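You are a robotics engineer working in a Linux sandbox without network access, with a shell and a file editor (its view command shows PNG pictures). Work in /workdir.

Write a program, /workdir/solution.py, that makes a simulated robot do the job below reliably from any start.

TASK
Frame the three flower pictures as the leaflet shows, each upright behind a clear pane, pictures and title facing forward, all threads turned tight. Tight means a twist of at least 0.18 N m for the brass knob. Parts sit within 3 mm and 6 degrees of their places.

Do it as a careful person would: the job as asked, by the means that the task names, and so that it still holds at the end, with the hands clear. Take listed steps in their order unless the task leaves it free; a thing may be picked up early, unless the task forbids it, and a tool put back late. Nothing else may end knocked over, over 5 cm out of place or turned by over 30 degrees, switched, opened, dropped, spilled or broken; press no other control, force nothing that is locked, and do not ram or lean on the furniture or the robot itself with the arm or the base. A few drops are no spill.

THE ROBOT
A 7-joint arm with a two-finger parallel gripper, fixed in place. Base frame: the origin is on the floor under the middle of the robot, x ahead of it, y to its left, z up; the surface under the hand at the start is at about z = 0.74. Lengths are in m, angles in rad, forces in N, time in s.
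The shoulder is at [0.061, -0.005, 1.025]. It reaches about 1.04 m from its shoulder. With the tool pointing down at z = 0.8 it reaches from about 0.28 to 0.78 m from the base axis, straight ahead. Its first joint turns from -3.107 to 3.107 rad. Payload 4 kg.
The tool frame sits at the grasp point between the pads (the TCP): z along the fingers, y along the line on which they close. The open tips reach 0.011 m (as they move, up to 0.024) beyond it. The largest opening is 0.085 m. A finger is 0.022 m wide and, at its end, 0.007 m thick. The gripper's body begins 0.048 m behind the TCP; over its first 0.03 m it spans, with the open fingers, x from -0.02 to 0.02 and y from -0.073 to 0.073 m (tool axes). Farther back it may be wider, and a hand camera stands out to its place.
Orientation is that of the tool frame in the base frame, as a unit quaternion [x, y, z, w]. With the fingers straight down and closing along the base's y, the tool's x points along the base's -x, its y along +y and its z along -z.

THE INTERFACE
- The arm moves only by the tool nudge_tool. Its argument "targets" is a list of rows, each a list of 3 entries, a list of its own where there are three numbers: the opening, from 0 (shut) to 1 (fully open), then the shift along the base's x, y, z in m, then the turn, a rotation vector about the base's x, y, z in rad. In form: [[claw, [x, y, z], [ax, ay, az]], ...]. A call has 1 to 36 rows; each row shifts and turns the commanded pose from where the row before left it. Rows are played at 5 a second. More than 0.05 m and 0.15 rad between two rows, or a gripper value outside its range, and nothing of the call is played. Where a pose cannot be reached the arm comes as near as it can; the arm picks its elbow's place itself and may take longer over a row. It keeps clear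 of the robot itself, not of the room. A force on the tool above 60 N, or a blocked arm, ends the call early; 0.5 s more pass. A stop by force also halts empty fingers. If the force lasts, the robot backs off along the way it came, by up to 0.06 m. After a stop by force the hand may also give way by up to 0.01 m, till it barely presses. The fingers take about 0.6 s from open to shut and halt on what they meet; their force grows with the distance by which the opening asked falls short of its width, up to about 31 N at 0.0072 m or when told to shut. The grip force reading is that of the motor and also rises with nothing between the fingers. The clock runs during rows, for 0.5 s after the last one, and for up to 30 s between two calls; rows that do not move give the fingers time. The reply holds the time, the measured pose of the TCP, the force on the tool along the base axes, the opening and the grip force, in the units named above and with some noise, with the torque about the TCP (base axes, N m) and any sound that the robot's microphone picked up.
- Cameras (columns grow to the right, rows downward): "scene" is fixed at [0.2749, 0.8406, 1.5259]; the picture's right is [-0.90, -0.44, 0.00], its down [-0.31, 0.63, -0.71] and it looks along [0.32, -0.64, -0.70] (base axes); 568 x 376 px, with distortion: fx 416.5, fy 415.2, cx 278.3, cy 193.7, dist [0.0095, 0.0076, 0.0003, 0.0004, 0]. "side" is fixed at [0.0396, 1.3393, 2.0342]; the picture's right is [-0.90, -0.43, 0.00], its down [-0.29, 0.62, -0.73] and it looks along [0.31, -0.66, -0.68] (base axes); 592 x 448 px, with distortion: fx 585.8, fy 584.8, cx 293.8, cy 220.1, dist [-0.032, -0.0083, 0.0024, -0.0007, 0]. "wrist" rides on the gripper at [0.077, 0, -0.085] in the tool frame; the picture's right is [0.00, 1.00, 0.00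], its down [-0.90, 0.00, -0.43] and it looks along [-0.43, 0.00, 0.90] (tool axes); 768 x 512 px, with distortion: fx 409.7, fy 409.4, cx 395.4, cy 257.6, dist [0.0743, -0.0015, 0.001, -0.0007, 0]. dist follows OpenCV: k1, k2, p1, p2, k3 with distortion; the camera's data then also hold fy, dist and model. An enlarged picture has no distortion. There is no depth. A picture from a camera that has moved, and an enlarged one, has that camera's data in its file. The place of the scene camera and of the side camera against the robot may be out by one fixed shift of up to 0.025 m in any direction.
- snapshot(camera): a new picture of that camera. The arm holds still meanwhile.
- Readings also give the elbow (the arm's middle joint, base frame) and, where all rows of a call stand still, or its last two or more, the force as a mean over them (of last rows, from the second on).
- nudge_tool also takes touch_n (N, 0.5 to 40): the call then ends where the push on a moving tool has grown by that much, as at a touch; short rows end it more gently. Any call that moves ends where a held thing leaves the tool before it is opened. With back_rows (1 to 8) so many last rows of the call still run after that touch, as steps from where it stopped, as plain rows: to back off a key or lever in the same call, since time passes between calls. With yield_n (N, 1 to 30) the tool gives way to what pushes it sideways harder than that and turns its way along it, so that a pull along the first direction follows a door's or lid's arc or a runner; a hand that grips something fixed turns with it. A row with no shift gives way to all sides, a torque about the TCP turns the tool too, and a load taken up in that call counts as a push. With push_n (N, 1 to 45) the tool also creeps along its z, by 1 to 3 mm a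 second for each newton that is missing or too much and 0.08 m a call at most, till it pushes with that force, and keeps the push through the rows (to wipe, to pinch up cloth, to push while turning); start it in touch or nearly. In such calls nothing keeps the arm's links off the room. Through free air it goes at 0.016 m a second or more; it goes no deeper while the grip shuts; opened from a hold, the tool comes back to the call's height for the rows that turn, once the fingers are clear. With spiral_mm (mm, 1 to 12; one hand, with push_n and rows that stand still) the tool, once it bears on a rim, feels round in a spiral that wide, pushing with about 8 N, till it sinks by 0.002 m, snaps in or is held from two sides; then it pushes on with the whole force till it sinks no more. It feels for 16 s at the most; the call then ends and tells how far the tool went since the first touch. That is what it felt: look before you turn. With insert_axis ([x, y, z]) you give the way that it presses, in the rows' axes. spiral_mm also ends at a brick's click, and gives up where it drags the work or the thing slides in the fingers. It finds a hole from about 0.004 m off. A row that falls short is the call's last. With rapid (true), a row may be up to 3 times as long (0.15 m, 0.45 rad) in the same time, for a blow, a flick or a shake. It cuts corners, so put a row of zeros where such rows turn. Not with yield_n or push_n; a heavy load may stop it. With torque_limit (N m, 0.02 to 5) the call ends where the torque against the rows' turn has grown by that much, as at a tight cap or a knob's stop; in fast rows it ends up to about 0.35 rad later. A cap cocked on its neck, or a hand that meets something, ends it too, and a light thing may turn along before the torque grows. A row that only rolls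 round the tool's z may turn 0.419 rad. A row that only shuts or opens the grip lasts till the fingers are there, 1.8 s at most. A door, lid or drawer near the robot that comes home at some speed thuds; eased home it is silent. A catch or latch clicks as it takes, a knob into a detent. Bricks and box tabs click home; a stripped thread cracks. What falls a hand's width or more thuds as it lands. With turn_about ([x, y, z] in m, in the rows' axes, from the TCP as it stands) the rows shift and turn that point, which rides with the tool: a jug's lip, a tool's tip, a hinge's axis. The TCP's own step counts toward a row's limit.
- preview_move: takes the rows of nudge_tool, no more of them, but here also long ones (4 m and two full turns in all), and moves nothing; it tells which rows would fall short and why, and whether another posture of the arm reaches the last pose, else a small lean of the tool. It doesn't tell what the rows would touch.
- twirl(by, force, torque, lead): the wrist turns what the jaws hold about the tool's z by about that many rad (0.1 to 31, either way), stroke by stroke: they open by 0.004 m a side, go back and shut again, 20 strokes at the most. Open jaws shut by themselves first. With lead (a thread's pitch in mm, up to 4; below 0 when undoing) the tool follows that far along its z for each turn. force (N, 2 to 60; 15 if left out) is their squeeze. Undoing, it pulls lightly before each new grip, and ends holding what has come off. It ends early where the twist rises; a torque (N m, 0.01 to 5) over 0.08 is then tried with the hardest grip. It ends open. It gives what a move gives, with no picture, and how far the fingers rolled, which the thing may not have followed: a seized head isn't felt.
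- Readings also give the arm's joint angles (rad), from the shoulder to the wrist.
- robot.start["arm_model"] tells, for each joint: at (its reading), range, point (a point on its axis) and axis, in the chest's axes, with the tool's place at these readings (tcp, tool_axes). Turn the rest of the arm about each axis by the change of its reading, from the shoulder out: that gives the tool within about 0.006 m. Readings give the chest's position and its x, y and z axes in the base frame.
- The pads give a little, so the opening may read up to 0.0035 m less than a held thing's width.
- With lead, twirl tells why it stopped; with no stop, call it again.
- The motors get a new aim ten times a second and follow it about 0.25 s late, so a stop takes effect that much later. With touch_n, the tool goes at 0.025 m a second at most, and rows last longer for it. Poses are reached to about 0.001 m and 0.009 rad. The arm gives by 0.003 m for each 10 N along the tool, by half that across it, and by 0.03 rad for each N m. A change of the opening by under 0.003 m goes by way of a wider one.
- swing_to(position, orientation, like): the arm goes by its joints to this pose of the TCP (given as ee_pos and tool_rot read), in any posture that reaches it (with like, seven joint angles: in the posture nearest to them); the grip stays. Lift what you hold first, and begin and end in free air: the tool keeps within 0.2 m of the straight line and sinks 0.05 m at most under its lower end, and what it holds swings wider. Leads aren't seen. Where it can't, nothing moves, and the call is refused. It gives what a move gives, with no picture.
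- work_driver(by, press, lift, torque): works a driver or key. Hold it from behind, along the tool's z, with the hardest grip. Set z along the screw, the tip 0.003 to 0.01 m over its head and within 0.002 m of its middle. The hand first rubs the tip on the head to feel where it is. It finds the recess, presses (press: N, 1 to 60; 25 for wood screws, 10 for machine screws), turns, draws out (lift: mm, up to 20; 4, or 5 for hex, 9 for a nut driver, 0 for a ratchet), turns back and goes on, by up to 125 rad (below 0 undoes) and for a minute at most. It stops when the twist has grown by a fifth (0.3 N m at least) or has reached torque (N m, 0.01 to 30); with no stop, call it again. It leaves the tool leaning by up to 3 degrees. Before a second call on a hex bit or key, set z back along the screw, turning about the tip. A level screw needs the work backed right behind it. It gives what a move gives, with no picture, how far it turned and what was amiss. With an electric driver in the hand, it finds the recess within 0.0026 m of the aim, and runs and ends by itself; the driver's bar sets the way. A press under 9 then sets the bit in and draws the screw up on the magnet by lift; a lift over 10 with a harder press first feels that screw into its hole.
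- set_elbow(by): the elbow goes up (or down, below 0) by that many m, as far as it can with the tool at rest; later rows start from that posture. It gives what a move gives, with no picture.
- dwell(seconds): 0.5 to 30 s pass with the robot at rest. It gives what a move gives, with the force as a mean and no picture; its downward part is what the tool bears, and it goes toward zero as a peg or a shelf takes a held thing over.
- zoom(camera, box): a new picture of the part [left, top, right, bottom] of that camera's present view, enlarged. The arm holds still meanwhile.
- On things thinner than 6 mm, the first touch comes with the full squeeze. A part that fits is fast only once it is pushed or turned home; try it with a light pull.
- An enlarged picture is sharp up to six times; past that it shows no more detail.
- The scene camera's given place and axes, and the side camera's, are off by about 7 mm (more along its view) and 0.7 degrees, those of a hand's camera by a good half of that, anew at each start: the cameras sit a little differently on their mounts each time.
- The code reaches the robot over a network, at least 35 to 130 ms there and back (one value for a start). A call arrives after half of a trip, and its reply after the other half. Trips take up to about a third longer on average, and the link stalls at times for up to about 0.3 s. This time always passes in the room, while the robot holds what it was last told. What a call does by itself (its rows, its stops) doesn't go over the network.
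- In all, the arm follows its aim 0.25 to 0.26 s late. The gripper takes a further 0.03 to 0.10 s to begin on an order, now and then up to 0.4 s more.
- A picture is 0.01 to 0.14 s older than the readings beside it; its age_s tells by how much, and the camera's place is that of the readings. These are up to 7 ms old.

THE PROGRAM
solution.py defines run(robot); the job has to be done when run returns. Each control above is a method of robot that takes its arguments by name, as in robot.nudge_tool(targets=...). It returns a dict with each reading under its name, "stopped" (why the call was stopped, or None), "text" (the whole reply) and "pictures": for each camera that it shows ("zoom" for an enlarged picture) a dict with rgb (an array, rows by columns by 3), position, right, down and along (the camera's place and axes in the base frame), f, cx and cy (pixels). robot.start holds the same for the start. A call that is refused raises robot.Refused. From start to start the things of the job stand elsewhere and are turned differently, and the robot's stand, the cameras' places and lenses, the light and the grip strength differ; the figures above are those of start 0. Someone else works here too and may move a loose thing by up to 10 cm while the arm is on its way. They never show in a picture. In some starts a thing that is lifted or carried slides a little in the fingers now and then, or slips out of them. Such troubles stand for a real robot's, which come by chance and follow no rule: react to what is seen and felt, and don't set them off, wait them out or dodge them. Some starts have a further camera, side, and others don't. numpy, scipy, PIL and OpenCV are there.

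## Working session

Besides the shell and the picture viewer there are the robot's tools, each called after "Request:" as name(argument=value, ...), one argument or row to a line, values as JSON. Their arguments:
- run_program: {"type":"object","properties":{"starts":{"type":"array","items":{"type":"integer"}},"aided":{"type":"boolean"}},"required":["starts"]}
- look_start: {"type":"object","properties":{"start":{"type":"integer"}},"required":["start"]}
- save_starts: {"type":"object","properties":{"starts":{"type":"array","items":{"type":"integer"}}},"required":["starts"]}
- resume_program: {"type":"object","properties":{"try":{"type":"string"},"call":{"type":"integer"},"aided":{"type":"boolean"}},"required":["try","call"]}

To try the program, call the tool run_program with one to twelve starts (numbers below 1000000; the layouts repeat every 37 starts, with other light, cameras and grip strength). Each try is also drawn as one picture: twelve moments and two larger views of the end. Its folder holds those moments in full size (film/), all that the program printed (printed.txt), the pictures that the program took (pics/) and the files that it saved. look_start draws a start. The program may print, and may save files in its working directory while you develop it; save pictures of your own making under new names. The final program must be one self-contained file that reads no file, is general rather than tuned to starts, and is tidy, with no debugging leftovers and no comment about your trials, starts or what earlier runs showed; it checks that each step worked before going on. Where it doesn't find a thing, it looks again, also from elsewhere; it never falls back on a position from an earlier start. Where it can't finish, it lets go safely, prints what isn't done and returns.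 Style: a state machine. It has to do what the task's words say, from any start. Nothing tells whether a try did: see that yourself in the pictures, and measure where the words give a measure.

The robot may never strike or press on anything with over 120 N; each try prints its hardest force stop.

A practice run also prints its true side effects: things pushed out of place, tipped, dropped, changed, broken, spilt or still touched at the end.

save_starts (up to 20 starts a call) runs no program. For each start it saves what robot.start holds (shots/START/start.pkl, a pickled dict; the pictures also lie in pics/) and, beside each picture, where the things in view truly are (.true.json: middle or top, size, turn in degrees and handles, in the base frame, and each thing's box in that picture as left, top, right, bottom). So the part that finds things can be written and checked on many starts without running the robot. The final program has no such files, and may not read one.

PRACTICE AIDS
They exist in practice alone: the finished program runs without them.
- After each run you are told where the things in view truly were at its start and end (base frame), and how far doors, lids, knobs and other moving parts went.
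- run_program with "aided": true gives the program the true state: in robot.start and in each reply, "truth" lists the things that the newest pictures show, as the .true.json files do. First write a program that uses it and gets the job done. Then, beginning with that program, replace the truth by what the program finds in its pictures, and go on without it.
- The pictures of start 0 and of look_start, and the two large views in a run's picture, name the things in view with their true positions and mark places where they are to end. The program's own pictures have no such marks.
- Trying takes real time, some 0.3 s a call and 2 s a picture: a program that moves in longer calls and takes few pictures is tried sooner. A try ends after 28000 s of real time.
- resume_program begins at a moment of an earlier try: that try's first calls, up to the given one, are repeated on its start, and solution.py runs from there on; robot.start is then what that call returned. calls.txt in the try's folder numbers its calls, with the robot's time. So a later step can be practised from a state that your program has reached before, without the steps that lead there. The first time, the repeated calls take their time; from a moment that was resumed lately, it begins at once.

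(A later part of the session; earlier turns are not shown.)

```bash
cd /workdir && sed -n 1,280p src/e_room.py
```

```text
# ---------------------------------------------------------------------------------- finding the board and the leaflet

BOARD_LEVEL = 0.752     # about; the survey measures it
BOARD_MIDDLE = np.array([(BOARD_SPAN[0] + BOARD_SPAN[1]) / 2, 0])


def find_board(views, shoulder):
    """The board's rough pose and how well it matches: a warm board on a cool table, with a dark foot on it."""
    cell = 0.008
    x, y, _ = plane(pose(), 0, BOARD_MIDDLE, (0.195, 0.435), cell).transpose(2, 0, 1)
    pattern = np.zeros((*x.shape, 3), np.float32)
    for (x0, x1, y0, y1), tint in ((BOARD_SPAN, (0.3, 0.66, -0.13)), (FOOT_SPAN, (-0.3, 0.5, 0.2))):
        pattern[(x > x0) & (x < x1) & (y > y0) & (y < y1)] = tint
    points = plane(pose(), BOARD_LEVEL, shoulder[:2] + (0.4, 0), (1.05, 1.05), cell)
    total, count = 0, 0
    for view in views:
        tints, seen = tints_at(view, points)
        total, count = total + tints * seen[..., None], count + seen[..., None]
    image = total / np.maximum(count, 1)
    image = (image - np.median(image[count[..., 0] > 0], axis=0)) * (count > 0)
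    weights = np.array([0.4, 1, 2], np.float32)
    image, size = np.clip(image * weights, -0.7, 0.7).astype(np.float32), np.array(image.shape[1::-1])
    best = (0.0, pose())
    for degrees in range(0, 360, 2):
        back = cv2.getRotationMatrix2D(((size - 1) / 2).tolist(), degrees, 1)
        turned = cv2.warpAffine(image, back, size.tolist(), flags=cv2.INTER_LINEAR | cv2.WARP_INVERSE_MAP)
        _, match, _, corner = cv2.minMaxLoc(cv2.matchTemplate(turned, pattern * weights, cv2.TM_CCOEFF_NORMED))
        column, row = back @ (*(corner + (np.array(x.shape[::-1]) - 1) / 2), 1)
        board = shifted(turn(Z, degrees), points[0, 0] + (row * cell, column * cell, 0)) @ pose((*-BOARD_MIDDLE, 0))
        if match > best[0] and apply(inverse(board), shoulder)[0] < BOARD_SPAN[0]:
            best = (match, board)
    return best


def find_leaflet(views, board):
    """The leaflet's pose in the board's frame and by how much its white margin stands out."""
    x0, x1, y0, y1 = LEAFLET_SPAN
    rims = [np.vstack([np.linspace((a, c, 0), (b, d, 0), 10) for a, b, c, d in (
        (x0 + 0.02, x1 - 0.02, y0 - out, y0 - out), (x0 + 0.02, x1 - 0.02, y1 + out, y1 + out),
        (x0 - out, x0 - out, y0 + 0.02, y1 - 0.02), (x1 + out, x1 + out, y0 + 0.02, y1 - 0.02))])
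        for out in (-0.006, 0.007)]
    shifts = plane(pose(), 0, (BOARD_SPAN[1] + 0.11, 0), (0.12, 0.25), 0.006).reshape(-1, 1, 3)
    best = (-np.inf, pose())
    for degrees in range(-30, 31, 2):
        lean, total, count = turn(Z, degrees) @ LEAFLET_LEAN, 0, 0
        for view in views:
            (inner, seen), (outer, too) = (tints_at(view, apply(board, apply(lean, rim) + shifts)) for rim in rims)
            total, count = total + np.clip(inner - outer, -0.3, 0.3)[..., 0] * (seen & too), count + (seen & too)
        contrast = (total / np.maximum(count, 1)).mean(1)
        if contrast.max() > best[0]:
            best = (contrast.max(), shifted(lean, shifts[contrast.argmax(), 0]))
    return best


# ---------------------------------------------------------------------------------- the table top

SEEN = 0.55             # the share of its outline that must lie on edges for a thing to count as seen
CLEARLY_SEEN = 0.75
READ = 0.8              # how well a front must match
IN_STAND = [0.001, 0.002, 0.0003, 0.002, 0.005, 0.005]      # by how much a thing may be off: shifts, then turns
ON_TABLE = [0.004, 0.004, 0.0003, 0.002, 0.002, 0.03]
ON_ITS_FACE = [0.0003, 0.002, 0.002, 0.02, 0.003, 0.003]
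REGION = dict(middle=(-0.05, 0), reach=(0.28, 0.50))    # where on the table parts are looked for


@dataclass(eq=False)
class Part:
    kind: Kind
    pose: np.ndarray
    place: Place = None     # set once the part sits in it
    unread: bool = False    # for a sheet whose front has not been seen, so that its top is not known

    @property
    def solid(self):
        return self.kind.solid.at(self.pose)

    @property
    def in_stand(self):
        return bool(self.kind.stands) and abs(self.pose[2, 2]) > 0.99


def extent(kind, where):
    """Half of the part's length along each axis of the frame in which its pose is given."""
    if kind is KNOB and where[2, 2] < 0.7:
        return np.array([0.015, 0.0125, 0.012])
    return np.abs(where[:3, :3]) @ kind.size / 2


def rests(kind, lie, spot):
    """How a part may rest about a spot of the board's frame: flat on board or table, or aslant over the board's edge."""
    half = extent(kind, lie)
    corners = Boxes.of_size(2 * half).at(spot).corners()[0, :, :2]
    beyond = np.c_[BOARD_SPAN[::2] - corners, corners - BOARD_SPAN[1::2]]
    edge = beyond.max(0).argmax()
    flat, overhang, poses = shifted(spot, half[2] * Z) @ lie, beyond[:, edge].max(), []
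    if beyond.mean(0).max() < 0.006:
        poses.append(flat)
    if beyond.min(0).max() > -0.012:
        poses.append(shifted(flat, TABLE_LEVEL * Z))
    if overhang > 0.016 and beyond[:, edge].min() < 0 and kind is not KNOB:
        outward = (-X, -Y, X, Y)[edge]
        hinge = pose(spot[:3, 3] - beyond[:, edge].mean() * outward)
        poses.append(hinge @ turn(np.cross(Z, outward), np.degrees(np.arcsin(-TABLE_LEVEL / overhang))) @ inverse(hinge) @ flat)
    return poses


def look_alikes(kind, where):
    """This pose and those near it: a sheet may lean in its slot, and a lying post has many parallel edges."""
    if kind.stands and abs(where[2, 2]) > 0.99:
        sole = pose(kind.lower_end * np.sign(where[2, 2]))
        return [where @ sole @ turn(Y, lean) @ inverse(sole) for lean in (0, -2, 2, -4, 4)]
    if kind is not POST or abs(where[2, 2]) > 0.5:
        return [where]
    rolled = where @ turn(Z, 90)
    rolled = shifted(rolled, (extent(kind, rolled) - extent(kind, where)) * Z)
    return [shifted(lying, aside * np.cross(Z, where[:3, 2])) for lying in (where, rolled) for aside in (0, -0.004, 0.004, -0.008, 0.008)]


def likeness(stuff, tints):
    """From -1 to 1: how much these tints, taken against the board's, look like the stuff."""
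    _, warmth, purple = np.moveaxis(tints, -1, 0)
    amount = (purple + 0.27 * warmth) / 0.15 if stuff == "walnut" else np.minimum(warmth / 0.5, -purple / 0.25)
    return 2 * np.clip(amount, 0, 1) - 1


def picture_match(view, where, blockers, front):
    """Up to 1: how well the colours on the front of a sheet match those of a picture."""
    z, y = np.meshgrid(np.linspace(0.042, -0.042, 36), np.linspace(0.038, -0.038, 30), indexing="ij")
    points = apply(where, np.stack([0 * y - 0.0015, y, z], -1))
    seen = view.sees(points.reshape(-1, 3), view.hand + blockers.apart_from(where)).reshape(6, 6, 5, 6).all((1, 3))
    if seen.mean() < 0.6:
        return 0.0
    patches = tints_at(view, points)[0].reshape(6, 6, 5, 6, 3).mean((1, 3))[seen][:, 1:]
    patches -= patches.mean(0)
    return patches.ravel() @ unit((front[seen] - front[seen].mean(0)).ravel()) / np.hypot(np.linalg.norm(patches), 0.3)


def title_match(view, where, blockers):
    """Up to 1: how much the front of the plate is mottled with letters along its upper half, and plain below."""
    z, y = np.meshgrid((0.0053, 0.0038, 0.0023, -0.0033, -0.0043, -0.0053), np.linspace(0.027, -0.027, 108), indexing="ij")
    points = apply(where, np.stack([0 * y - 0.0015, y, z], -1))
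    seen = view.sees(points.reshape(-1, 3), view.hand + blockers.apart_from(where)).reshape(2, -1)
    if seen[0].mean() < 0.5:
        return 0.0
    light = tints_at(view, points)[0][..., 0]
    ripple = np.abs(light - cv2.blur(light, (13, 1))).reshape(2, -1)
    letters, below = (np.median(band[visible]) if visible.mean() > 0.5 else 0.0 for band, visible in zip(ripple, seen))
    return letters / np.hypot(letters, 0.008 + below)


class Room:
    """What is known of the things on the table."""

    def __init__(self, board, leaflet):
        self.board = self.foot = board
        self.leaflet = leaflet      # in the board's frame
        self.tint = None            # the board's
        self.parts = []
        self.unknown = []           # poses of sheets in stands that have not been told apart yet
        self.doubtful = []          # parts that were not seen well enough
        self.tried = []             # places to which a part has been brought
        self.tumbled = set()        # the kinds of which a part has been dropped
        self.random = np.random.default_rng(0)

    def things(self, without=None):
        """All that stands on the board or the table."""
        leaflet = LEAFLET.solid.grown(0.009).at(self.board @ self.leaflet)
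        return sum((p.solid for p in self.parts if p is not without), FOOT_BODY.at(self.foot) + leaflet)

    def obstacles(self, without=None):
        return GROUND.at(self.board) + (STANDS.at(self.board) + self.things(without)).grown(0.001)

    def blockers(self, without=None, frame=True):
        """What hides edges."""
        ground = (GROUND[1:] + STANDS).grown(-0.001).at(self.board)
        return sum((p.solid for p in self.parts if p is not without and p.kind is not PANE and (frame or not p.place)),
                   ground + FOOT_BODY.grown(-0.0008).at(self.foot) if frame else ground)

    def masks(self):
        """What hides the ground or could be taken for a part."""
        things = STANDS.at(self.board) + FOOT_BODY.at(self.foot) + LEAFLET.solid.at(self.board @ self.leaflet)
        things = sum((FERN.solid.at(where) for where in self.unknown), things)
        return sum((p.solid for p in self.parts if p.kind is not PANE), things).grown(0.0015)

    def missing(self):
        return Counter(place.kind for place in PLACES) - Counter(part.kind for part in self.parts)

    def target(self, place):
        return self.foot @ place.pose

    def unfilled(self):
        return [place for place in PLACES if all(part.place is not place for part in self.parts)]

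    def loose(self, *kinds):
        return [part for part in self.parts if part.kind in kinds and part.place is None]

    def before(self, place):
        """The room as it will be when the first place of this kind has its turn."""
        room, turn_of = copy.copy(self), [p.kind for p in PLACES].index(place.kind)
        room.parts = [Part(p.kind, self.target(p), p) for p in PLACES[:turn_of]] + self.loose(*(p.kind for p in PLACES[turn_of:]))
        return room

    def level(self, where):
        """The board's axes at a pose's position."""
        return pose(where[:3, 3], self.board[:3, :3])

    def faces_away(self, where):
        """Whether the front of a sheet at this pose is turned down or away from the robot."""
        return where[:3, 0] @ (Z - self.board[:3, 0]) > 0.5

    # Measuring the board and the foot.

    def measure(self, views):
        """Fits the board, the foot and the wrist camera's mounting; gives the share seen."""
        where, _ = fit_outline(PLAIN_FIXTURE, self.board, views, [0.01] * 3 + [0.0005, 0.0005, 0.03],
                               [0.014, 0.01, 0.008, 0.006, 0.004, 0.003, 0.002, 0.0015],
                               mount_spread=[0.004] * 3 + [0.005] * 3)
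        self.board, share = fit_outline(FIXTURE, where, views, [0.003] * 3 + [0.0005, 0.0005, 0.005],
                                        [0.0015, 0.001, 0.001], mount_spread=[0.002] * 3 + [0.003] * 3)
        self.foot, leaflet = self.board, self.board @ self.leaflet
        leaflet, seen = fit_outline(LEAFLET, leaflet, views, [0.01, 0.01, 0.001, 0.005, 0.02, 0.03],
                                    [0.014, 0.01, 0.006, 0.004, 0.003, 0.002], self.blockers(), self.level(leaflet))
        note("leaflet", seen, off(self.board @ self.leaflet, leaflet, self.level(leaflet)))
        if seen > CLEARLY_SEEN:
            self.leaflet = inverse(self.board) @ leaflet
        samples = [tints_at(view, plane(self.board, 0, BOARD_MIDDLE, (0.16, 0.4), 0.01), self.masks()) for view in views]
        self.tint = np.median(np.vstack([tints[seen] for tints, seen in samples]), axis=0)
        return share

    def frame(self):
        """The foot with the parts that sit on it, as one shape."""
        places = [p.place for p in self.parts if p.place and p.kind is not PANE]
        outlines = [p.kind.outline + np.r_[p.pose[:3, 3], 0, 0, 0, 0] for p in places if p.kind.stuff == "walnut"]
        return Shape(np.vstack([FOOT.outline, *outlines]), sum((p.kind.solid.at(p.pose) for p in places), FOOT.solid))

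    def fit_foot(self, views, tries=1):
        """The foot's pose and the share seen; after the first try it is sought ever farther from where it was."""
        frame, blockers, fits = self.frame(), self.blockers(frame=False), []
        spread = np.array([0.005, 0.005, 0, 0, 0, 0.03])
        for far in np.linspace(0, 3, tries):
            start = max(fits, key=lambda fit: fit[1])[0] if len(fits) % 2 else self.foot
            reaches = ([0.01, 0.006, 0.004] if far else []) + [0.003, 0.002, 0.001]
            fits.append(fit_outline(frame, start @ twist(far * spread * self.random.uniform(-1, 1, 6)), views, spread, reaches, blockers))
            if fits[-1][1] > CLEARLY_SEEN:
                break
        where, share = max(fits, key=lambda fit: fit[1])
        return fit_outline(Shape(FOOT.outline, frame.solid), where, views, spread / 5, [0.001] * 2, blockers)[0], share

    def slide_to(self, where):
        """How far the outer rods would move if the foot went to this pose."""
        return max(np.linalg.norm(apply(where, y * Y) - apply(self.foot, y * Y)) for y in (-ROD_Y, ROD_Y))

    def move_foot(self, where):
        for part in self.parts:
            if part.place:
                part.pose = where @ inverse(self.foot) @ part.pose
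        self.foot = where

    # Finding parts.

    def take_stock(self, views, thorough, focus):
        """Adds the missing parts that the views show. A thorough search makes do with fainter signs."""
        self.doubtful, least_share = [], 0.5 if thorough else 0.68
        self.find_standing(views)
        self.find_placed(views, least_share)
        for kind in (RAIL, POST, KNOB):
            if kind in self.missing():
                self.find_lying(kind, views, least_share)
        for kind in (*FRONTS, PANE, PLATE, RAIL, POST):
            if kind in self.missing() and len(views) >= (14 if focus is None else 4 if kind.stands else 6):
                self.find_fallen(kind, views, thorough, focus)

    def refit(self, part, view):
        """The pose of a loose part that is seen from near, and the share seen."""
        def fit(start):
            flat = part.kind.stands and not part.in_stand
            return fit_outline(part.kind, start, [view], ON_ITS_FACE if flat else IN_STAND if part.in_stand else ON_TABLE,
                               [0.004, 0.003, 0.002, 0.001, 0.001], self.blockers(part), None if flat else self.level(start))

        seen, share = fit(part.pose)
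```

```bash
cd /workdir && sed -n 280,515p src/e_room.py
```

```text
        seen, share = fit(part.pose)
        if share < 0.65:
            other, better = max(map(fit, look_alikes(part.kind, part.pose)), key=lambda found: found[1])
            note("other?", share, better, off(seen, other, self.level(seen)))
            if better > share + 0.18:
                return other, better
        return seen, share

    def fit_upright(self, kind, start, views, without=None):
        """Fits a part that stands about so, and may sit too high."""
        return fit_outline(kind, start, views, [0.001, 0.001, 0.004, 0.01, 0.01, 0.03], [0.003, 0.002, 0.001, 0.001],
                           self.blockers(without))

    def find_placed(self, views, least_share):
        """A part that was lost on the way to its place may sit in it, or be stuck part of the way in."""
        for place in self.tried:
            if place.kind in self.missing() and place in self.unfilled():
                kind, target = place.kind, self.target(place)
                fits = [self.fit_upright(kind, shifted(target, rise * Z), views) for rise in np.arange(0, place.entry + 0.003, 0.005)]
                where, share = max(fits, key=lambda fit: fit[1] + 0.15 * place.seats(target, fit[0]))
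                note("placed?", kind.name, round(share, 2), off(target, where))
                shows = self.front(kind, where, views)[0] > READ if kind in FRONTS else kind is not PANE or share > 0.68
                if len(views) > 1 and shows and share > least_share and np.linalg.norm((where - target)[:2, 3]) < 0.004:
                    self.parts.append(Part(kind, target, place) if place.seats(target, where) else Part(kind, where))

    def free_stands(self, kind, without=None):
        poses = [self.board @ pose((x, y, kind.size[2] / 2)) for x, y in kind.stands]
        return [where for where in poses if all(distance(where, p.pose) > 0.015 for p in self.parts if p is not without)]

    def standing(self, kind, views):
        """For each stand that is not known to be taken: the pose of such a sheet in it, and whether one shows there."""
        blockers, fits = self.blockers(), []
        for stand in self.free_stands(kind):
            leans = [fit_outline(kind, start, views, IN_STAND, [0.002, 0.0015, 0.001], blockers) for start in look_alikes(kind, stand)]
            where, _ = max(leans, key=lambda fit: fit[1] - 0.5 * angle(fit[0], stand))
            fits.append((best_share(kind, where, views, blockers), where))
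        note("standing", kind.name, [(round(share, 2), round(float(np.degrees(angle(w, self.board))))) for share, w in fits])
        return [(where, share > 0.45) for share, where in sorted(fits, key=lambda fit: -fit[0])]

    def find_standing(self, views):
        """Pictures are told by their fronts; once they are all known, the other sheets of their size are panes."""
        sought = self.missing().keys() - self.tumbled
        if PLATE in sought:
            self.parts += [Part(PLATE, where) for where, shows in self.standing(PLATE, views) if shows]
        sheets = self.standing(PANE, views) if sought & {PANE, *FRONTS} else []
        matches = [(*self.front(kind, where, views), kind, where) for where, _ in sheets for kind in FRONTS if kind in sought]
        note("fronts", [(round(float(m[0]), 2), m[2].name[:4]) for m in sorted(matches, key=lambda match: -match[0])[:5]])
        for match, turned, kind, where in sorted(matches, key=lambda found: -found[0]):
            if match > READ and kind in self.missing():
                self.parts.append(Part(kind, turned))
                sheets = [sheet for sheet in sheets if sheet[0] is not where]
        self.unknown = [where for where, shows in sheets if shows]
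        if PANE in sought and not self.missing().keys() & FRONTS.keys():
            self.parts += [Part(PANE, where) for where in self.unknown[:self.missing()[PANE]]]
            self.unknown = []

    def front(self, kind, where, views):
        """How well, up to 1, the views show this kind's front on a sheet, and the sheet's pose turned to suit it."""
        blockers, best = self.blockers(), (0.0, where)
        for turned, view in itertools.product(where @ np.array(HALF_TURNS), views):
            if -turned[:3, 0] @ unit(view.eye - turned[:3, 3]) > (0.45 if kind is PLATE else 0.2):
                match = title_match(view, turned, blockers) if kind is PLATE else picture_match(view, turned, blockers, FRONTS[kind])
                best = max(best, (match, turned), key=lambda found: found[0])
        return best

    def likely_spots(self, kind, lie, views):
        """Where in the board's frame, and turned how, the views show a patch of the part's stuff and size."""
        cell, half, masks = 0.003, extent(kind, lie), self.masks()
        points, total, count = plane(pose(), half[2], cell=cell, **REGION), 0, 0
        for view in views:
            tints, seen = tints_at(view, apply(self.board, points), masks)
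            total, count = total + likeness(kind.stuff, tints - self.tint) * seen, count + seen
        image = (total / np.maximum(count, 1)).astype(np.float32)
        offsets = plane(pose(), 0, (0, 0), [np.hypot(*half[:2]) + 0.016] * 2, cell)
        turns = [turn(Z, degrees) for degrees in np.linspace(0, 180, round(8 + 500 * half[:2].max()), endpoint=False)]
        scores = []
        for yaw in turns:
            beyond = (np.abs(apply(inverse(yaw), offsets)[..., :2]) - half[:2]).max(-1)
            inner, ring = beyond < 0, (beyond > 0.004) & (beyond < 0.014)
            scores.append(cv2.filter2D(image, -1, np.float32(inner / inner.sum() - 0.5 * ring / ring.sum()),
                                       borderType=cv2.BORDER_CONSTANT))
        score, yaws = np.max(scores, axis=0), np.argmax(scores, axis=0)
        peaks = np.argwhere((score == cv2.dilate(score, np.ones((11, 11)))) & (score > 0.4))
        return [(score[i, j], shifted(turns[yaws[i, j]], points[i, j] * (1, 1, 0))) for i, j in peaks]

    def looks_like(self, kind, where, views):
        """From -1 to 1: how much the views show the part's stuff along its middle."""
        axis = np.eye(3)[kind.size.argmax()] * kind.size.max()
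        middle = circle(0.008 * Z, 0.007, 15)[:, :3] if kind is KNOB else np.linspace(-0.4 * axis, 0.4 * axis, 15)
        points, masks, values = apply(where, middle), self.masks(), []
        for view in views:
            tints = view.sample(view.log, view.project(points)[None])[0] @ TINTS
            values += list(likeness(kind.stuff, tints - self.tint)[view.sees(points, masks + view.hand)])
        return sum(values) / (len(values) + 3)

    def find_lying(self, kind, views, least_share):
        spots = [(score, lie, spot) for lie in kind.lies for score, spot in self.likely_spots(kind, lie, views)]
        fits = []
        for score, lie, spot in sorted(spots, key=lambda found: -found[0])[:20]:
            spins = range(0, 360, 45) if kind is KNOB and lie[2, 2] < 0.7 else [0]
            for start in (self.board @ rest for degrees in spins for rest in rests(kind, lie, spot @ turn(Z, degrees))):
                if any(share > CLEARLY_SEEN and not kind.solid.at(where).clear_of(kind.solid.at(start), 0)
                       for where, share in fits) or self.looks_like(kind, start, views) < 0.1:
                    continue
                fits.append(self.fit_lying(kind, start, views, [0.008, 0.006, 0.004, 0.003, 0.002, 0.001]))
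                note("  cand", kind.name, round(float(score), 2), apply(inverse(self.board), start[:3, 3]), start[2, :3], round(fits[-1][1], 2), off(start, fits[-1][0], self.level(start)), self.looks_like(kind, start, views), self.looks_like(kind, fits[-1][0], views)) if LOUD else 0
        for where, share in sorted(fits, key=lambda fit: -fit[1]):
            if share > 0.4 and kind in self.missing() and kind.solid.at(where).gap(self.obstacles()[2:]) > -0.012 \
                    and self.looks_like(kind, where, views) > 0.3:
                where, share = max((self.fit_lying(kind, start, views, [0.003, 0.002, 0.001, 0.001])
                                    for start in look_alikes(kind, where)), key=lambda fit: fit[1])
                share = (share + best_share(kind, where, views, self.blockers())) / 2
                note("found" if share > least_share else "weak", kind.name, round(share, 2), apply(inverse(self.board), where[:3, 3]))
                (self.parts if share > least_share else self.doubtful).append(Part(kind, where))

    def fit_lying(self, kind, start, views, reaches):
        """Fits a part that rests about so. One that lies flat stays flat."""
        aslant = 0.3 < np.abs(start[:3, :3].T @ self.board[:3, 2]).max() < 0.9999 and kind is not KNOB
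        spread = [0.006, 0.006] + ([0.003, 0.1, 0.1] if aslant else [0, 0, 0]) + [0.004 / extent(kind, start).max()]
        return fit_outline(kind, start, views, spread, reaches, self.blockers(), self.level(start))

    def find_fallen(self, kind, views, thorough, focus):
        """Looks for a part that has come to rest anyhow. A front that does not show is taken to face away."""
        near = self.board[:3, 3] if focus is None else focus
        patch = plane(self.level(pose(near)), 0, (0, 0), (0.1, 0.1), 0.05).reshape(-1, 3)
        views = sorted(views[-8:], key=lambda view: -view.sees(patch, view.hand).sum())[:6]
        opaque = sum((p.solid.grown(0.001) for p in self.parts if p.kind is not PANE and not thorough), NO_BOXES)
        starts = self.likely_poses(kind, [EdgeMap(view, opaque) for view in views], near, 0.55 if focus is None else 0.3)
        things, blockers, fits, fronted = self.things(), self.blockers(), [], len(kind.alike) == 1
        slots = [self.target(place) for place in self.unfilled() if kind.stands and place.kind.stands is kind.stands]
        for start in starts + slots + self.free_stands(kind):
            if all(distance(start, fit[3]) > 0.005 for fit in fits):
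                where, share = fit_outline(kind, start, views, [0.004] * 3 + [0.06] * 3, [0.005, 0.003, 0.002, 0.001, 0.001], blockers)
                solid, apart = kind.solid.at(where), all(distance(where, p.pose) > 0.008 for p in self.parts)
                if apart and solid.gap(things) > -0.0045 and solid.gap(self.obstacles()) < 0.002:
                    match, turned = self.front(kind, where, views) if fronted and share > 0.4 else (0.0, where)
                    share = (share + best_share(kind, where, views, blockers)) / 2
                    borne_out = match > READ or self.has_colour(kind, where, views)
                    fits.append((borne_out, share + 0.18 * (borne_out and kind in FRONTS or match > READ), match > READ, turned))
        note("fallen", kind.name, [(int(b), round(float(s), 2), int(m), apply(inverse(self.board), w[:3, 3]), w[2, :3].round(2)) for b, s, m, w in sorted(fits, key=lambda fit: -fit[1])[:2]])
        if fits:
            borne_out, share, read, where = max(fits, key=lambda fit: fit[1] + 0.1 * fit[0])
            if not read:
                eye = np.mean([view.eye for view in views], axis=0)
                where = max(where @ np.array(HALF_TURNS), key=lambda a: fronted * a[:3, 0] @ (eye - a[:3, 3]) + a[2, 2])
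            part = Part(kind, where, unread=fronted and not read)
            (self.parts if borne_out and share > (0.63 if thorough else 0.68) else self.doubtful).append(part)

    def has_colour(self, kind, where, views):
        """Whether the views show a wooden part's stuff at this pose, or a picture's back: plain, and paler than the board."""
        if kind not in FRONTS:
            return kind.stuff != "walnut" or self.looks_like(kind, where, views) > 0.3
        points, blockers = plane(where @ turn(Y, 90), 0, (0, 0), (0.048, 0.032), 0.008), self.blockers()
        for view in views:
            seen = view.sees(points.reshape(-1, 3), view.hand + blockers)
            if seen.mean() > 0.5 and abs(where[:3, 0] @ unit(view.eye - where[:3, 3])) > 0.25:
                hues = (tints_at(view, points)[0] - self.tint).reshape(-1, 3)[seen, 1:]
                hue = np.median(hues, axis=0)
                if np.mean(np.abs(hues - hue).max(1) < 0.07) > 0.95 and -0.3 < hue[0] < -0.05:
                    return True
        return False

    def likely_poses(self, kind, maps, near, reach):
        """Rough poses of a part with one of the straight edges in the views on a broad face, the best first."""
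        things, ground = self.things(), GROUND.grown(-0.003).at(self.board)
        edges = edges_in_space(maps, self.board[2, 3] + np.arange(TABLE_LEVEL, 0.18, 0.003), (0.018, kind.size.max() + 0.004),
                               lambda points: np.linalg.norm((points - near)[:, :2], axis=1) < reach)
        known, found = (things + STANDS.at(self.board)).grown(0.002), []
        edges = [edge[1:] for edge in edges if known.hold(np.linspace(*edge[1:], 5)).mean() < 0.7][:80 if kind.stands else 40]
        eye = np.mean([edge_map.view.eye for edge_map in maps], axis=0)
        for (start, stop), facing in itertools.product(edges, {POST: [pose(), turn(Z, 90)], RAIL: [turn(Y, 90)]}.get(kind, [pose()])):
            size = 2 * extent(kind, facing)
            faces = faces_along(size, start, stop)
            faces = faces[~ground.hold(face_corners(size, faces).reshape(-1, 3)).reshape(-1, 4).any(1)]
            support = face_support(maps, size, faces)
            for best in np.argsort(-support)[:40]:
                behind = np.sign(faces[best, :3, 0] @ (faces[best, :3, 3] - eye)) * (size[0] / 2 - 0.0015)
                where = faces[best] @ pose(behind * X) @ facing
                if kind.solid.at(where).gap(things) > -0.0045:
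                    found.append((support[best], where))
                    break
        return [where for _, where in sorted(found, key=lambda item: -item[0])[:25]]

    def loose_near(self, part):
        """The part and the loose ones that lie round it."""
        return [part] + [p for p in self.parts if p is not part and not p.place and not p.kind.stands
                         and np.linalg.norm((p.pose - part.pose)[:2, 3]) < 0.1]

    def hiding_places(self, focus):
        """Patches worth looking at for the missing parts: their middles, normals and weights."""
        missing, patches = self.missing(), []
        if missing.keys() - {PANE, PLATE, *FRONTS} or focus is not None:
            for point in plane(self.board, 0.015, cell=0.03, **REGION).reshape(-1, 3):
                outside = np.abs(apply(inverse(self.board), point)[:2] - BOARD_MIDDLE) - (0.2, 0.41)
                near = 0 if focus is None else 8 * np.exp(-np.sum((point - focus)[:2] ** 2) / 0.12 ** 2)
                patches.append((point, Z, (1 if outside.max() < 0 else 0.2) + near))
        patches += [(corner, Z, 40) for part in self.doubtful if part.kind in missing
                    for corner in part.kind.solid.at(shifted(part.pose, 0.002 * Z)).corners().reshape(-1, 3)[:8]]
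        patches += [(corner, Z, 30) for place in self.unfilled() if place.kind in missing and place in self.tried
                    for corner in place.kind.solid.at(shifted(self.target(place), 0.002 * Z)).corners()[0, 1::2]]
        stands = [where for kind in missing if kind.stands for where in self.free_stands(kind)]
        for where, side, y, z in itertools.product(stands, (-1, 1), (-0.03, 0.03), (-0.03, 0.04)):
            patches.append((apply(where, np.array([side * 0.003, y, z])), side * where[:3, 0], 12 if side < 0 else 1))
        return [np.array(column) for column in zip(*patches)]

    # Places for putting a part down.

    def spots(self, part):
        """Free stands or free places on the board, each with a cost."""
        kind, obstacles, found = part.kind, self.obstacles(part)[2:], []
        low, high = np.array(BOARD_SPAN[::2]) + 0.008, np.array(BOARD_SPAN[1::2]) - 0.008
        random, rests = np.random.default_rng(0), kind.lies if kind.stands else kind.alike
        for _ in range(2500):
            rest = turn(Z, 15 * random.integers(24)) @ rests[random.integers(len(rests))]
            half = extent(kind, rest)
            xy = random.uniform(low, high)
            if (xy - half[:2] > low).all() and (xy + half[:2] < high).all():
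                spot = self.board @ shifted(rest, (*xy, half[2]))
                gap = kind.solid.at(spot).gap(obstacles)
                if gap > 0.012:
                    found.append((spot, 15 * (0.03 - gap)))
            if len(found) == 120:
                break
        if not kind.stands:
            return found
        turns = HALF_TURNS if kind is PANE or part.unread else HALF_TURNS[:2]
        return [(spot, cost + 1.5) for spot, cost in found] \
            + [(where @ turned, 0.0) for where in self.free_stands(kind, part) for turned in turns]

    def brinks(self, part):
        """Poses from which a sheet that is let go falls over onto a free place, with its front up."""
        hinges = [(pose(part.kind.size / 2 * (1, 0, end)), 65 * end) for end in (-1, 1)]
        return [(spot @ hinge @ turn(Y, degrees) @ inverse(hinge), cost)
                for spot, cost in self.spots(part) if spot[2, 0] < -0.9 for hinge, degrees in hinges]
```

```bash
cd /workdir && cat src/f_plan.py
```

```text
# ---------------------------------------------------------------------------------- planning

STANDOFF = 0.07         # from here the hand looks at a part before it goes in
LIFT = 0.03
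NARROW_PLAY = 0.006     # for the fingers, where a part lies close to something
REGRASP_COST = 1.5
EARLY_COST = 1.0
SHALLOW_COST = 4        # a shallow grip gives way easily, so the camera had better see the sheet's lower end
OPEN_GROUND = (-0.13, 0)    # on the board, before the foot
TABLE_TOP = (0.2005, 0.42)  # how far from the board's middle a part's middle is still well on the table
TROUBLE_COST = 1.2      # of a pose of the tool like one at which a step has failed


@dataclass(eq=False)
class Transfer:
    """One pick and put: with the part seen as turned by alike, the hand takes it by grasp and brings it to target."""
    part: Part
    alike: np.ndarray
    grasp: Grasp
    target: np.ndarray
    place: Place            # None where the part is only put down
    fall: float
    cost: float

    @property
    def pick(self):
        return self.part.pose @ self.alike @ self.grasp.tool

    @property
    def entry(self):
        return self.place.entry if self.place else self.part.kind.slot_depth * (abs(self.target[2, 2]) > 0.99)


def topples(where):
    """Whether a part that is put down so will fall over."""
    return np.abs(where[2, :3]).max() < 0.95


def backed(tool, by):
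    return tool @ pose(-by * Z)


class Planner:
    """Chooses among the grasps for one part."""

    def __init__(self, arm, room, part, troubles=(), grasps=None):
        self.arm, self.room, self.part, self.kind, self.troubles = arm, room, part, part.kind, troubles
        self.obstacles = room.obstacles(part)
        self.grasps = grasps or self.kind.grasps
        self.tools = np.array([g.tool for g in self.grasps])
        self.costs = np.array([g.cost for g in self.grasps])
        self.shallow = np.array([g.press > 0 for g in self.grasps])
        self.checked = {}

    def strain(self, where, rise, among=slice(None)):
        tools = where @ self.tools[among]
        strain = np.max([self.arm.strain(t) for t in (tools, backed(tools, STANDOFF), pose(rise * Z) @ tools)], axis=0)
        return strain + sum(TROUBLE_COST * ((np.abs(tools - trouble) * (1, 1, 1, 8)).max((1, 2)) < 0.2)
                            for trouble in self.troubles)

    def has_room(self, where, index):
        """Whether the hand can come and go for this grasp."""
        key = (where.tobytes(), index)
        if key not in self.checked:
            grasp = self.grasps[index]
            tool, spare = where @ grasp.tool, 0.4 * (grasp.play - NARROW_PLAY)
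            poses = [backed(tool, by) for by in (0, 0.02, 0.045, STANDOFF)] + [shifted(tool, LIFT * Z)]
            self.checked[key] = (hand(grasp.width, spare).at(tool).clear_of(self.obstacles, 0.0012)
                                 and hand(grasp.opening, spare).at(poses).clear_of(self.obstacles, 0.0012)
                                 and hand(grasp.opening, 0.001).at(grasp.tool).clear_of(self.kind.solid, 0.0012))
        return self.checked[key]

    def endings(self, place):
        """The grasps that can set the part into its place, the best first: their indices, costs and the part's falls."""
        target = self.room.target(place)
        costs = self.costs + self.kind.tilt_cost([g.tilt for g in self.grasps]) * (1 + SHALLOW_COST * self.shallow) \
            + self.strain(target, place.entry + 0.035)
        falls = np.full(len(costs), np.inf)
        for index in np.flatnonzero(np.isfinite(costs)):
            falls[index] = next((fall for fall in np.arange(0, self.kind.fall + 0.001, 0.004)
                                 if self.has_room(shifted(target, (fall - 0.002) * Z), index)), np.inf)
        costs += 8 * falls
        indices = np.argsort(costs)[:np.isfinite(costs).sum()]
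        return indices, costs[indices], falls[indices]

    def best(self, where, indices, costs):
        """The cheapest of these grasps with which the part can be taken from where: (cost, alike, rank)."""
        totals = np.array([costs + self.strain(where @ alike, LIFT, indices) for alike in self.kind.alike])
        for flat in np.argsort(totals, axis=None)[:np.isfinite(totals).sum()]:
            which, rank = np.unravel_index(flat, totals.shape)
            if self.has_room(where @ self.kind.alike[which], indices[rank]):
                return totals[which, rank], self.kind.alike[which], rank
        return np.inf, None, None

    def transfer(self, place):
        """The next pick and put towards the place: straight there, or by way of a spot for a new grip."""
        indices, costs, falls = self.endings(place)
        cost, alike, rank = self.best(self.part.pose, indices, costs)
        straight = None if alike is None else Transfer(self.part, alike, self.grasps[indices[rank]],
                                                       self.room.target(place), place, falls[rank], cost)
        if cost < costs.min(initial=np.inf) + REGRASP_COST:
            return straight
        return self.detour(self.onward(place), cost) or straight

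    def onward(self, place):
        """A function that tells what it costs to bring the part from a spot to its place, or the least that it can."""
        indices, costs, _ = self.endings(place)

        def cost(spot, least):
            if least:
                return min(np.min(costs + self.strain(spot @ alike, LIFT, indices), initial=np.inf) for alike in self.kind.alike)
            return self.best(spot, indices, costs)[0]
        return cost

    def detour(self, onward, limit=np.inf, spots=None):
        """The pick and put to the spot that is best with the cost of going on from it, if that is under the limit."""
        strains = self.strain(self.part.pose, LIFT)
        firsts = np.array([i for i in np.flatnonzero(np.isfinite(strains)) if self.has_room(self.part.pose, i)], int)
        options, chosen = [], None
        for spot, extra in (spots or self.room.spots(self.part)) if len(firsts) else ():
            first = self.costs[firsts] + strains[firsts] + self.strain(spot, LIFT, firsts) + REGRASP_COST + extra
            if self.kind.stands and abs(spot[2, 2]) > 0.99:
                up = spot[2] @ self.tools[firsts]
                first += SHALLOW_COST * self.shallow[firsts] * self.kind.tilt_cost(np.degrees(np.arctan2(up[:, 0], -up[:, 2])), 2)
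            options.append((first.min() + onward(spot, True), first, spot))
        for bound, first, spot in sorted(options, key=lambda option: option[0])[:80]:
            if bound >= limit - 0.1:
                break
            rank = next((r for r in np.argsort(first)[:np.isfinite(first).sum()] if self.has_room(spot, firsts[r])), None)
            total = np.inf if rank is None else first[rank] + onward(spot, False)
            if total < limit:
                limit, chosen = total, Transfer(self.part, pose(), self.grasps[firsts[rank]], spot, None, 0.0, total)
        return chosen

    def parking(self):
        """The best spot for putting the part down with the first grasp, and how far it will fall there."""
        options = sorted(((extra + self.strain(spot, LIFT)[0] + 2 * distance(spot, self.arm.pose), spot)
                          for spot, extra in self.room.spots(self.part)), key=lambda option: option[0])
        for fall, (cost, spot) in itertools.product((0.0, 0.005, 0.012, 0.02), options):
            if np.isfinite(cost) and self.has_room(shifted(spot, fall * Z), 0):
                return spot, fall
        raise Setback(f"there is no room for the {self.kind.name}")


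@functools.cache
def shallow_grasps(kind):
    """Grasps for a sheet that lies on something: the leading corners of the pads only just take its side edges."""
    half, width, grasps = kind.size[2] / 2, kind.size[1], []
    edge = np.arange(-half, half, 0.0005)[:, None] * Z
    points = [(z * Z, 0) for z in (half - 0.012, half - 0.018, 0, 0.018 - half, 0.012 - half)]
    for grasp, depth in itertools.product(grasps_across(Y, width, points, ((0, 0),)), (0.003, 0.0002, -0.0008)):
        along, _, inward = grasp.tool[0, :3]
        if abs(inward) < 0.6 or grasp.tilt % 10:
            continue
        tool = shifted(grasp.tool, (depth - 0.011 * abs(along)) * np.sign(inward) * X)
        x, _, z = apply(inverse(tool), edge).T
        contact = 0.0005 * np.sum((np.abs(x) < 0.011) & (z < tip_reach(width) + max(0.0015 - depth, 0) / abs(inward)))
        if contact >= 0.0025:
            grasps.append(Grasp(tool, width, grasp.tilt, 1 + 0.003 / contact - 150 * depth, NARROW_PLAY, 0.0055 - depth))
    return grasps


@functools.cache
def pinches(kind):
    """Grasps for a sheet that leans on something: across its thickness, at a corner or the middle of an edge."""
    points = [((kind.size / 2 - 0.01) * (0, y, z), 2.5) for y in (-1, 0, 1) for z in (-1, 0, 1) if y or z]
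    return [replace(grasp, tilt=np.inf, play=play, cost=grasp.cost + 0.01 / play) for play in (0.016, NARROW_PLAY)
            for grasp in grasps_across(X, kind.size[0], points, ((0.002, 0),), step=15)]


def awkward_grasps(part):
    """For a part that the usual grasps cannot get at: narrow ones, and ones that only serve to take it elsewhere."""
    kind = part.kind
    grasps = [replace(grasp, play=NARROW_PLAY, cost=grasp.cost + 1) for grasp in kind.grasps]
    if kind.stands:
        return kind.grasps + grasps + shallow_grasps(kind) + pinches(kind)
    along, up = np.eye(3)[kind.size.argmax()], np.eye(3)[np.abs(part.pose[2, :3]).argmax()]
    if kind not in (RAIL, POST) or along @ up:
        return grasps
    up = up * np.sign(part.pose[2, :3] @ up)
    across = np.cross(along, up)
    length, width, height = (abs(kind.size @ axis) for axis in (along, across, up))
    for cant, side, tilt in itertools.product((0, -9, 9, -17, 17), (1, -1), range(-60, 61, 10)):
        rotation = (turn(along, cant) @ turn(across, tilt))[:3, :3] @ np.column_stack([side * along, side * across, -up])
        down, slant = apply(turn(along, cant), -up), abs(np.sin(np.radians(cant)))
        level = (width * slant + height * up @ down) / 2 - 0.011 * abs(np.sin(np.radians(tilt)))
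        for shift, depth, play in itertools.product(np.linspace(-0.3, 0.3, 7), (0.0035, 0.006, 0.009), (NARROW_PLAY, 0.011)):
            if depth > 0.004 or abs(tilt) <= 10:
                tips = shift * length * along + (level + depth) * down
                cost = 1 + 0.01 / depth + 0.01 / play + 5 * slant + 20 * length * abs(shift) + abs(tilt) / 100
                grasps.append(Grasp(pose(tips - tip_reach(width) * rotation[:, 2], rotation),
                                    width + 0.6 * height * slant, np.inf, cost, play))
    return grasps


def next_transfer(arm, room, place, troubles):
    """The best pick and put towards filling the place. For a sheet that may be one that only leaves it better placed."""
    parts = room.loose(place.kind)
    for awkward in (False, True):
        options = [Planner(arm, room, part, troubles, awkward and awkward_grasps(part)).transfer(place)
                   for part in parts if not part.unread]
        if any(options):
            return min(filter(None, options), key=lambda option: option.cost)

    def prospect(spot, least):
        flat = abs(spot[2, 0])
        return 2.5 if topples(spot) else 3 * flat + 6 * (place.kind is not PANE and room.faces_away(spot))
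    options = (Planner(arm, room, part, troubles, awkward_grasps(part)).detour(prospect, spots=room.spots(part) + room.brinks(part))
               for part in parts if part.kind.stands)
    return next(filter(None, options), None)


@dataclass(eq=False)
class Drag:
    """The shut fingers bear on a lying part with the tool at this pose, and slide it by the shift."""
    part: Part
    tool: np.ndarray
    shift: np.ndarray


def cramp_of(arm, room, rail):
    """A function that tells how cramped a grasp from above would be after a shift of the rail."""
    usual = [grasp for grasp in RAIL.grasps if grasp.tilt == 0 and grasp.cost < 0.3]
    planner = Planner(arm, room, rail, grasps=usual + [replace(grasp, play=NARROW_PLAY) for grasp in usual])
    now = inverse(room.board) @ rail.pose
    heading = turn(Z, np.degrees(np.arctan2(-now[0, 1], now[1, 1])))

    def cramp(shift):
        spot = shifted(heading, (now[:3, 3] + shift @ room.board[:3, :3]) * (1, 1, 0))
        return next((3 * (grasp.play == NARROW_PLAY) for rest in rests(RAIL, pose(), spot)[:1]
                     for index, grasp in enumerate(planner.grasps) if planner.has_room(room.board @ rest, index)), 10)
    return cramp


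def next_drag(arm, room, part):
    """The best way to slide a part that cannot be gripped where it lies towards open ground, or None."""
    obstacles, things, axis = room.obstacles(part), room.things(part), np.abs(part.pose[2, :3]).argmax()
    up = part.pose[:3, axis] * np.sign(part.pose[2, axis])
    top, tip = part.pose[:3, 3] + part.kind.size[axis] / 2 * up, pose(-tip_reach(0) * Z)
    tools = np.array([shifted(turn(Z, bearing) @ turn(Y, -tilt) @ pose(rotation=FORWARD) @ tip, top + (0.002 + tilt / 5000) * Z)
                      for bearing in range(0, 360, 15) for tilt in (0, 20, 35, 50)])
    lengths, cramp, options = (0.03, 0.045, 0.06, 0.1, 0.15), None, []
    if part.kind is RAIL:
        lengths, cramp = (0.004, 0.007, 0.01, 0.013, 0.02, *lengths), cramp_of(arm, room, part)
    for length, bearing in itertools.product(lengths, range(0, 360, 18)):
        shift = room.board[:3, :3] @ apply(turn(Z, bearing), length * X)
        climb = max(-(up @ shift) / up[2], 0) * Z
        way = part.kind.solid.at([shifted(part.pose, s * (shift + climb) + 0.002 * Z) for s in np.linspace(0.2, 1, 9)])
        spot = apply(inverse(room.board), part.pose[:3, 3] + shift)[:2]
        if way.clear_of(things, min(part.solid.gap(things), 0.004) - 0.001) and np.all(np.abs(spot - BOARD_MIDDLE) < TABLE_TOP):
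            blocked = not way.clear_of(obstacles, min(part.solid.gap(obstacles), 0) - 0.002)
            cost = 10 * blocked + cramp(shift) + 24 * length if cramp else 3 * blocked + room.random.uniform(0, 1)
            options.append((cost + 25 * np.linalg.norm(spot - OPEN_GROUND), shift))
    for _, shift in sorted(options, key=lambda option: option[0]):
        strains = arm.strain(tools) + arm.strain(pose(shift) @ tools) + arm.strain(pose(0.05 * Z) @ tools)
        for tool in tools[np.argsort(strains)[:np.isfinite(strains).sum()]]:
            way = [shifted(tool, s * shift + rise * Z) for s in np.linspace(0, 1, 6) for rise in (0.003, 0.05)]
            if hand(0.0, 0.003).at(way).clear_of(obstacles, 0.001):
                return Drag(part, tool, shift)
    return None


def early_move(arm, room, troubles):
    """A transfer or a drag for a part that the hand could hardly get at once the frame stands before it, or None."""
    for part in room.loose(RAIL, KNOB):
        place = next(place for place in PLACES if place.kind is part.kind)
        later = Planner(arm, room.before(place), part)
        plan, onward = later.transfer(place), later.onward(place)
        move = Planner(arm, room, part, troubles).detour(onward, plan.cost - EARLY_COST if plan else np.inf)
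        if move is None and plan is None:
            move = Planner(arm, room, part, troubles, awkward_grasps(part)).detour(onward) \
                or part.kind is RAIL and next_drag(arm, room, part)
        if move:
            return move
    return None


def next_move(arm, room, places, troubles):
    """The transfer or drag that best serves the first of the open places, or None. The pictures may go in any order."""
    kind = places[0].kind
    step = [place for place in places if place.kind in FRONTS] if kind in FRONTS else places[:1]
    transfers = (next_transfer(arm, room, place, troubles) for place in step)
    drags = (next_drag(arm, room, part) for part in room.loose(kind) if kind is not KNOB)
    return next(filter(None, itertools.chain(transfers, drags)), None)


# ---------------------------------------------------------------------------------- places to look from

def camera_over(frame, point, away, bearing, tilt):
    """The tool pose from which the wrist camera looks at a point; bearing and tilt are taken in the frame."""
    rotation = (frame @ turn(Z, bearing) @ turn(Y, -tilt))[:3, :3] @ FORWARD
    camera = pose(rotation=rotation) @ CAMERA
    return pose(point - away * camera[:3, 2] - camera[:3, 3], rotation)


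def stance(arm, obstacles, frame, point, away, bearing, tilt):
    """The easy pose that comes nearest to looking at a point of the frame in this way."""
    options = []
    for farther, aside, steeper in itertools.product((0, -0.05, 0.05), range(-60, 61, 15), range(-45, 46, 15)):
        tool = camera_over(frame, apply(frame, np.array(point)), away + farther, bearing + aside, tilt - steeper)
        options.append((abs(farther) / 0.1 + abs(aside) / 40 + abs(steeper) / 40 + arm.strain(tool), tool))
    for cost, tool in sorted(options, key=lambda option: option[0]):
        if np.isfinite(cost) and hand(arm.claw).at(tool).clear_of(obstacles, 0.02):
            return tool
    raise NoWay("there is no place to look from")


def shown(view, points, normals, blockers):
    """Which of these patches a view shows from near enough and squarely enough."""
    rays = view.eye - points
    good = (np.linalg.norm(rays, axis=1) < 0.55) & (np.sum(unit(rays) * normals, 1) > 0.5)
    good &= view.inside(view.project(points), 30)
    good[good] = view.sees(points[good], blockers + view.hand.grown(0.004))
    return good


def vantage(arm, room, obstacles, views, points, normals, weights):
    """The easy pose from which the wrist camera shows most of what the views so far have missed."""
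    random, blockers = room.random, room.blockers()
    weights = weights * 0.25 ** sum(shown(view, points, normals, blockers) for view in views)
    ahead, options = unit((room.board[:3, 3] - arm.shoulder)[:2]), []
    for point in points[random.choice(len(points), 400, p=weights / weights.sum())]:
        bearing = np.degrees(np.arctan2(*(point - arm.shoulder)[1::-1])) + random.uniform(-70, 70)
        tool = camera_over(pose(), point, random.uniform(0.25, 0.42), bearing, random.uniform(-15, 75))
        tool = tool @ pose(-random.uniform(0, 0.1) * X)
        strain, facing = arm.strain(tool), unit((backed(tool, arm.hand_length)[:3, 3] - arm.shoulder)[:2]) @ ahead
        if strain < 1 and facing > 0.3 and hand(arm.claw).at(tool).clear_of(obstacles, 0.02):
            gain = weights[shown(arm.last_view.moved_to(tool), points, normals, blockers)].sum()
            options.append((gain * (1 - 0.4 * strain - 0.3 * distance(tool, arm.pose)), tool))
    if not options:
        raise NoWay("there is no place to look from")
    return max(options, key=lambda option: option[0])[1]
```

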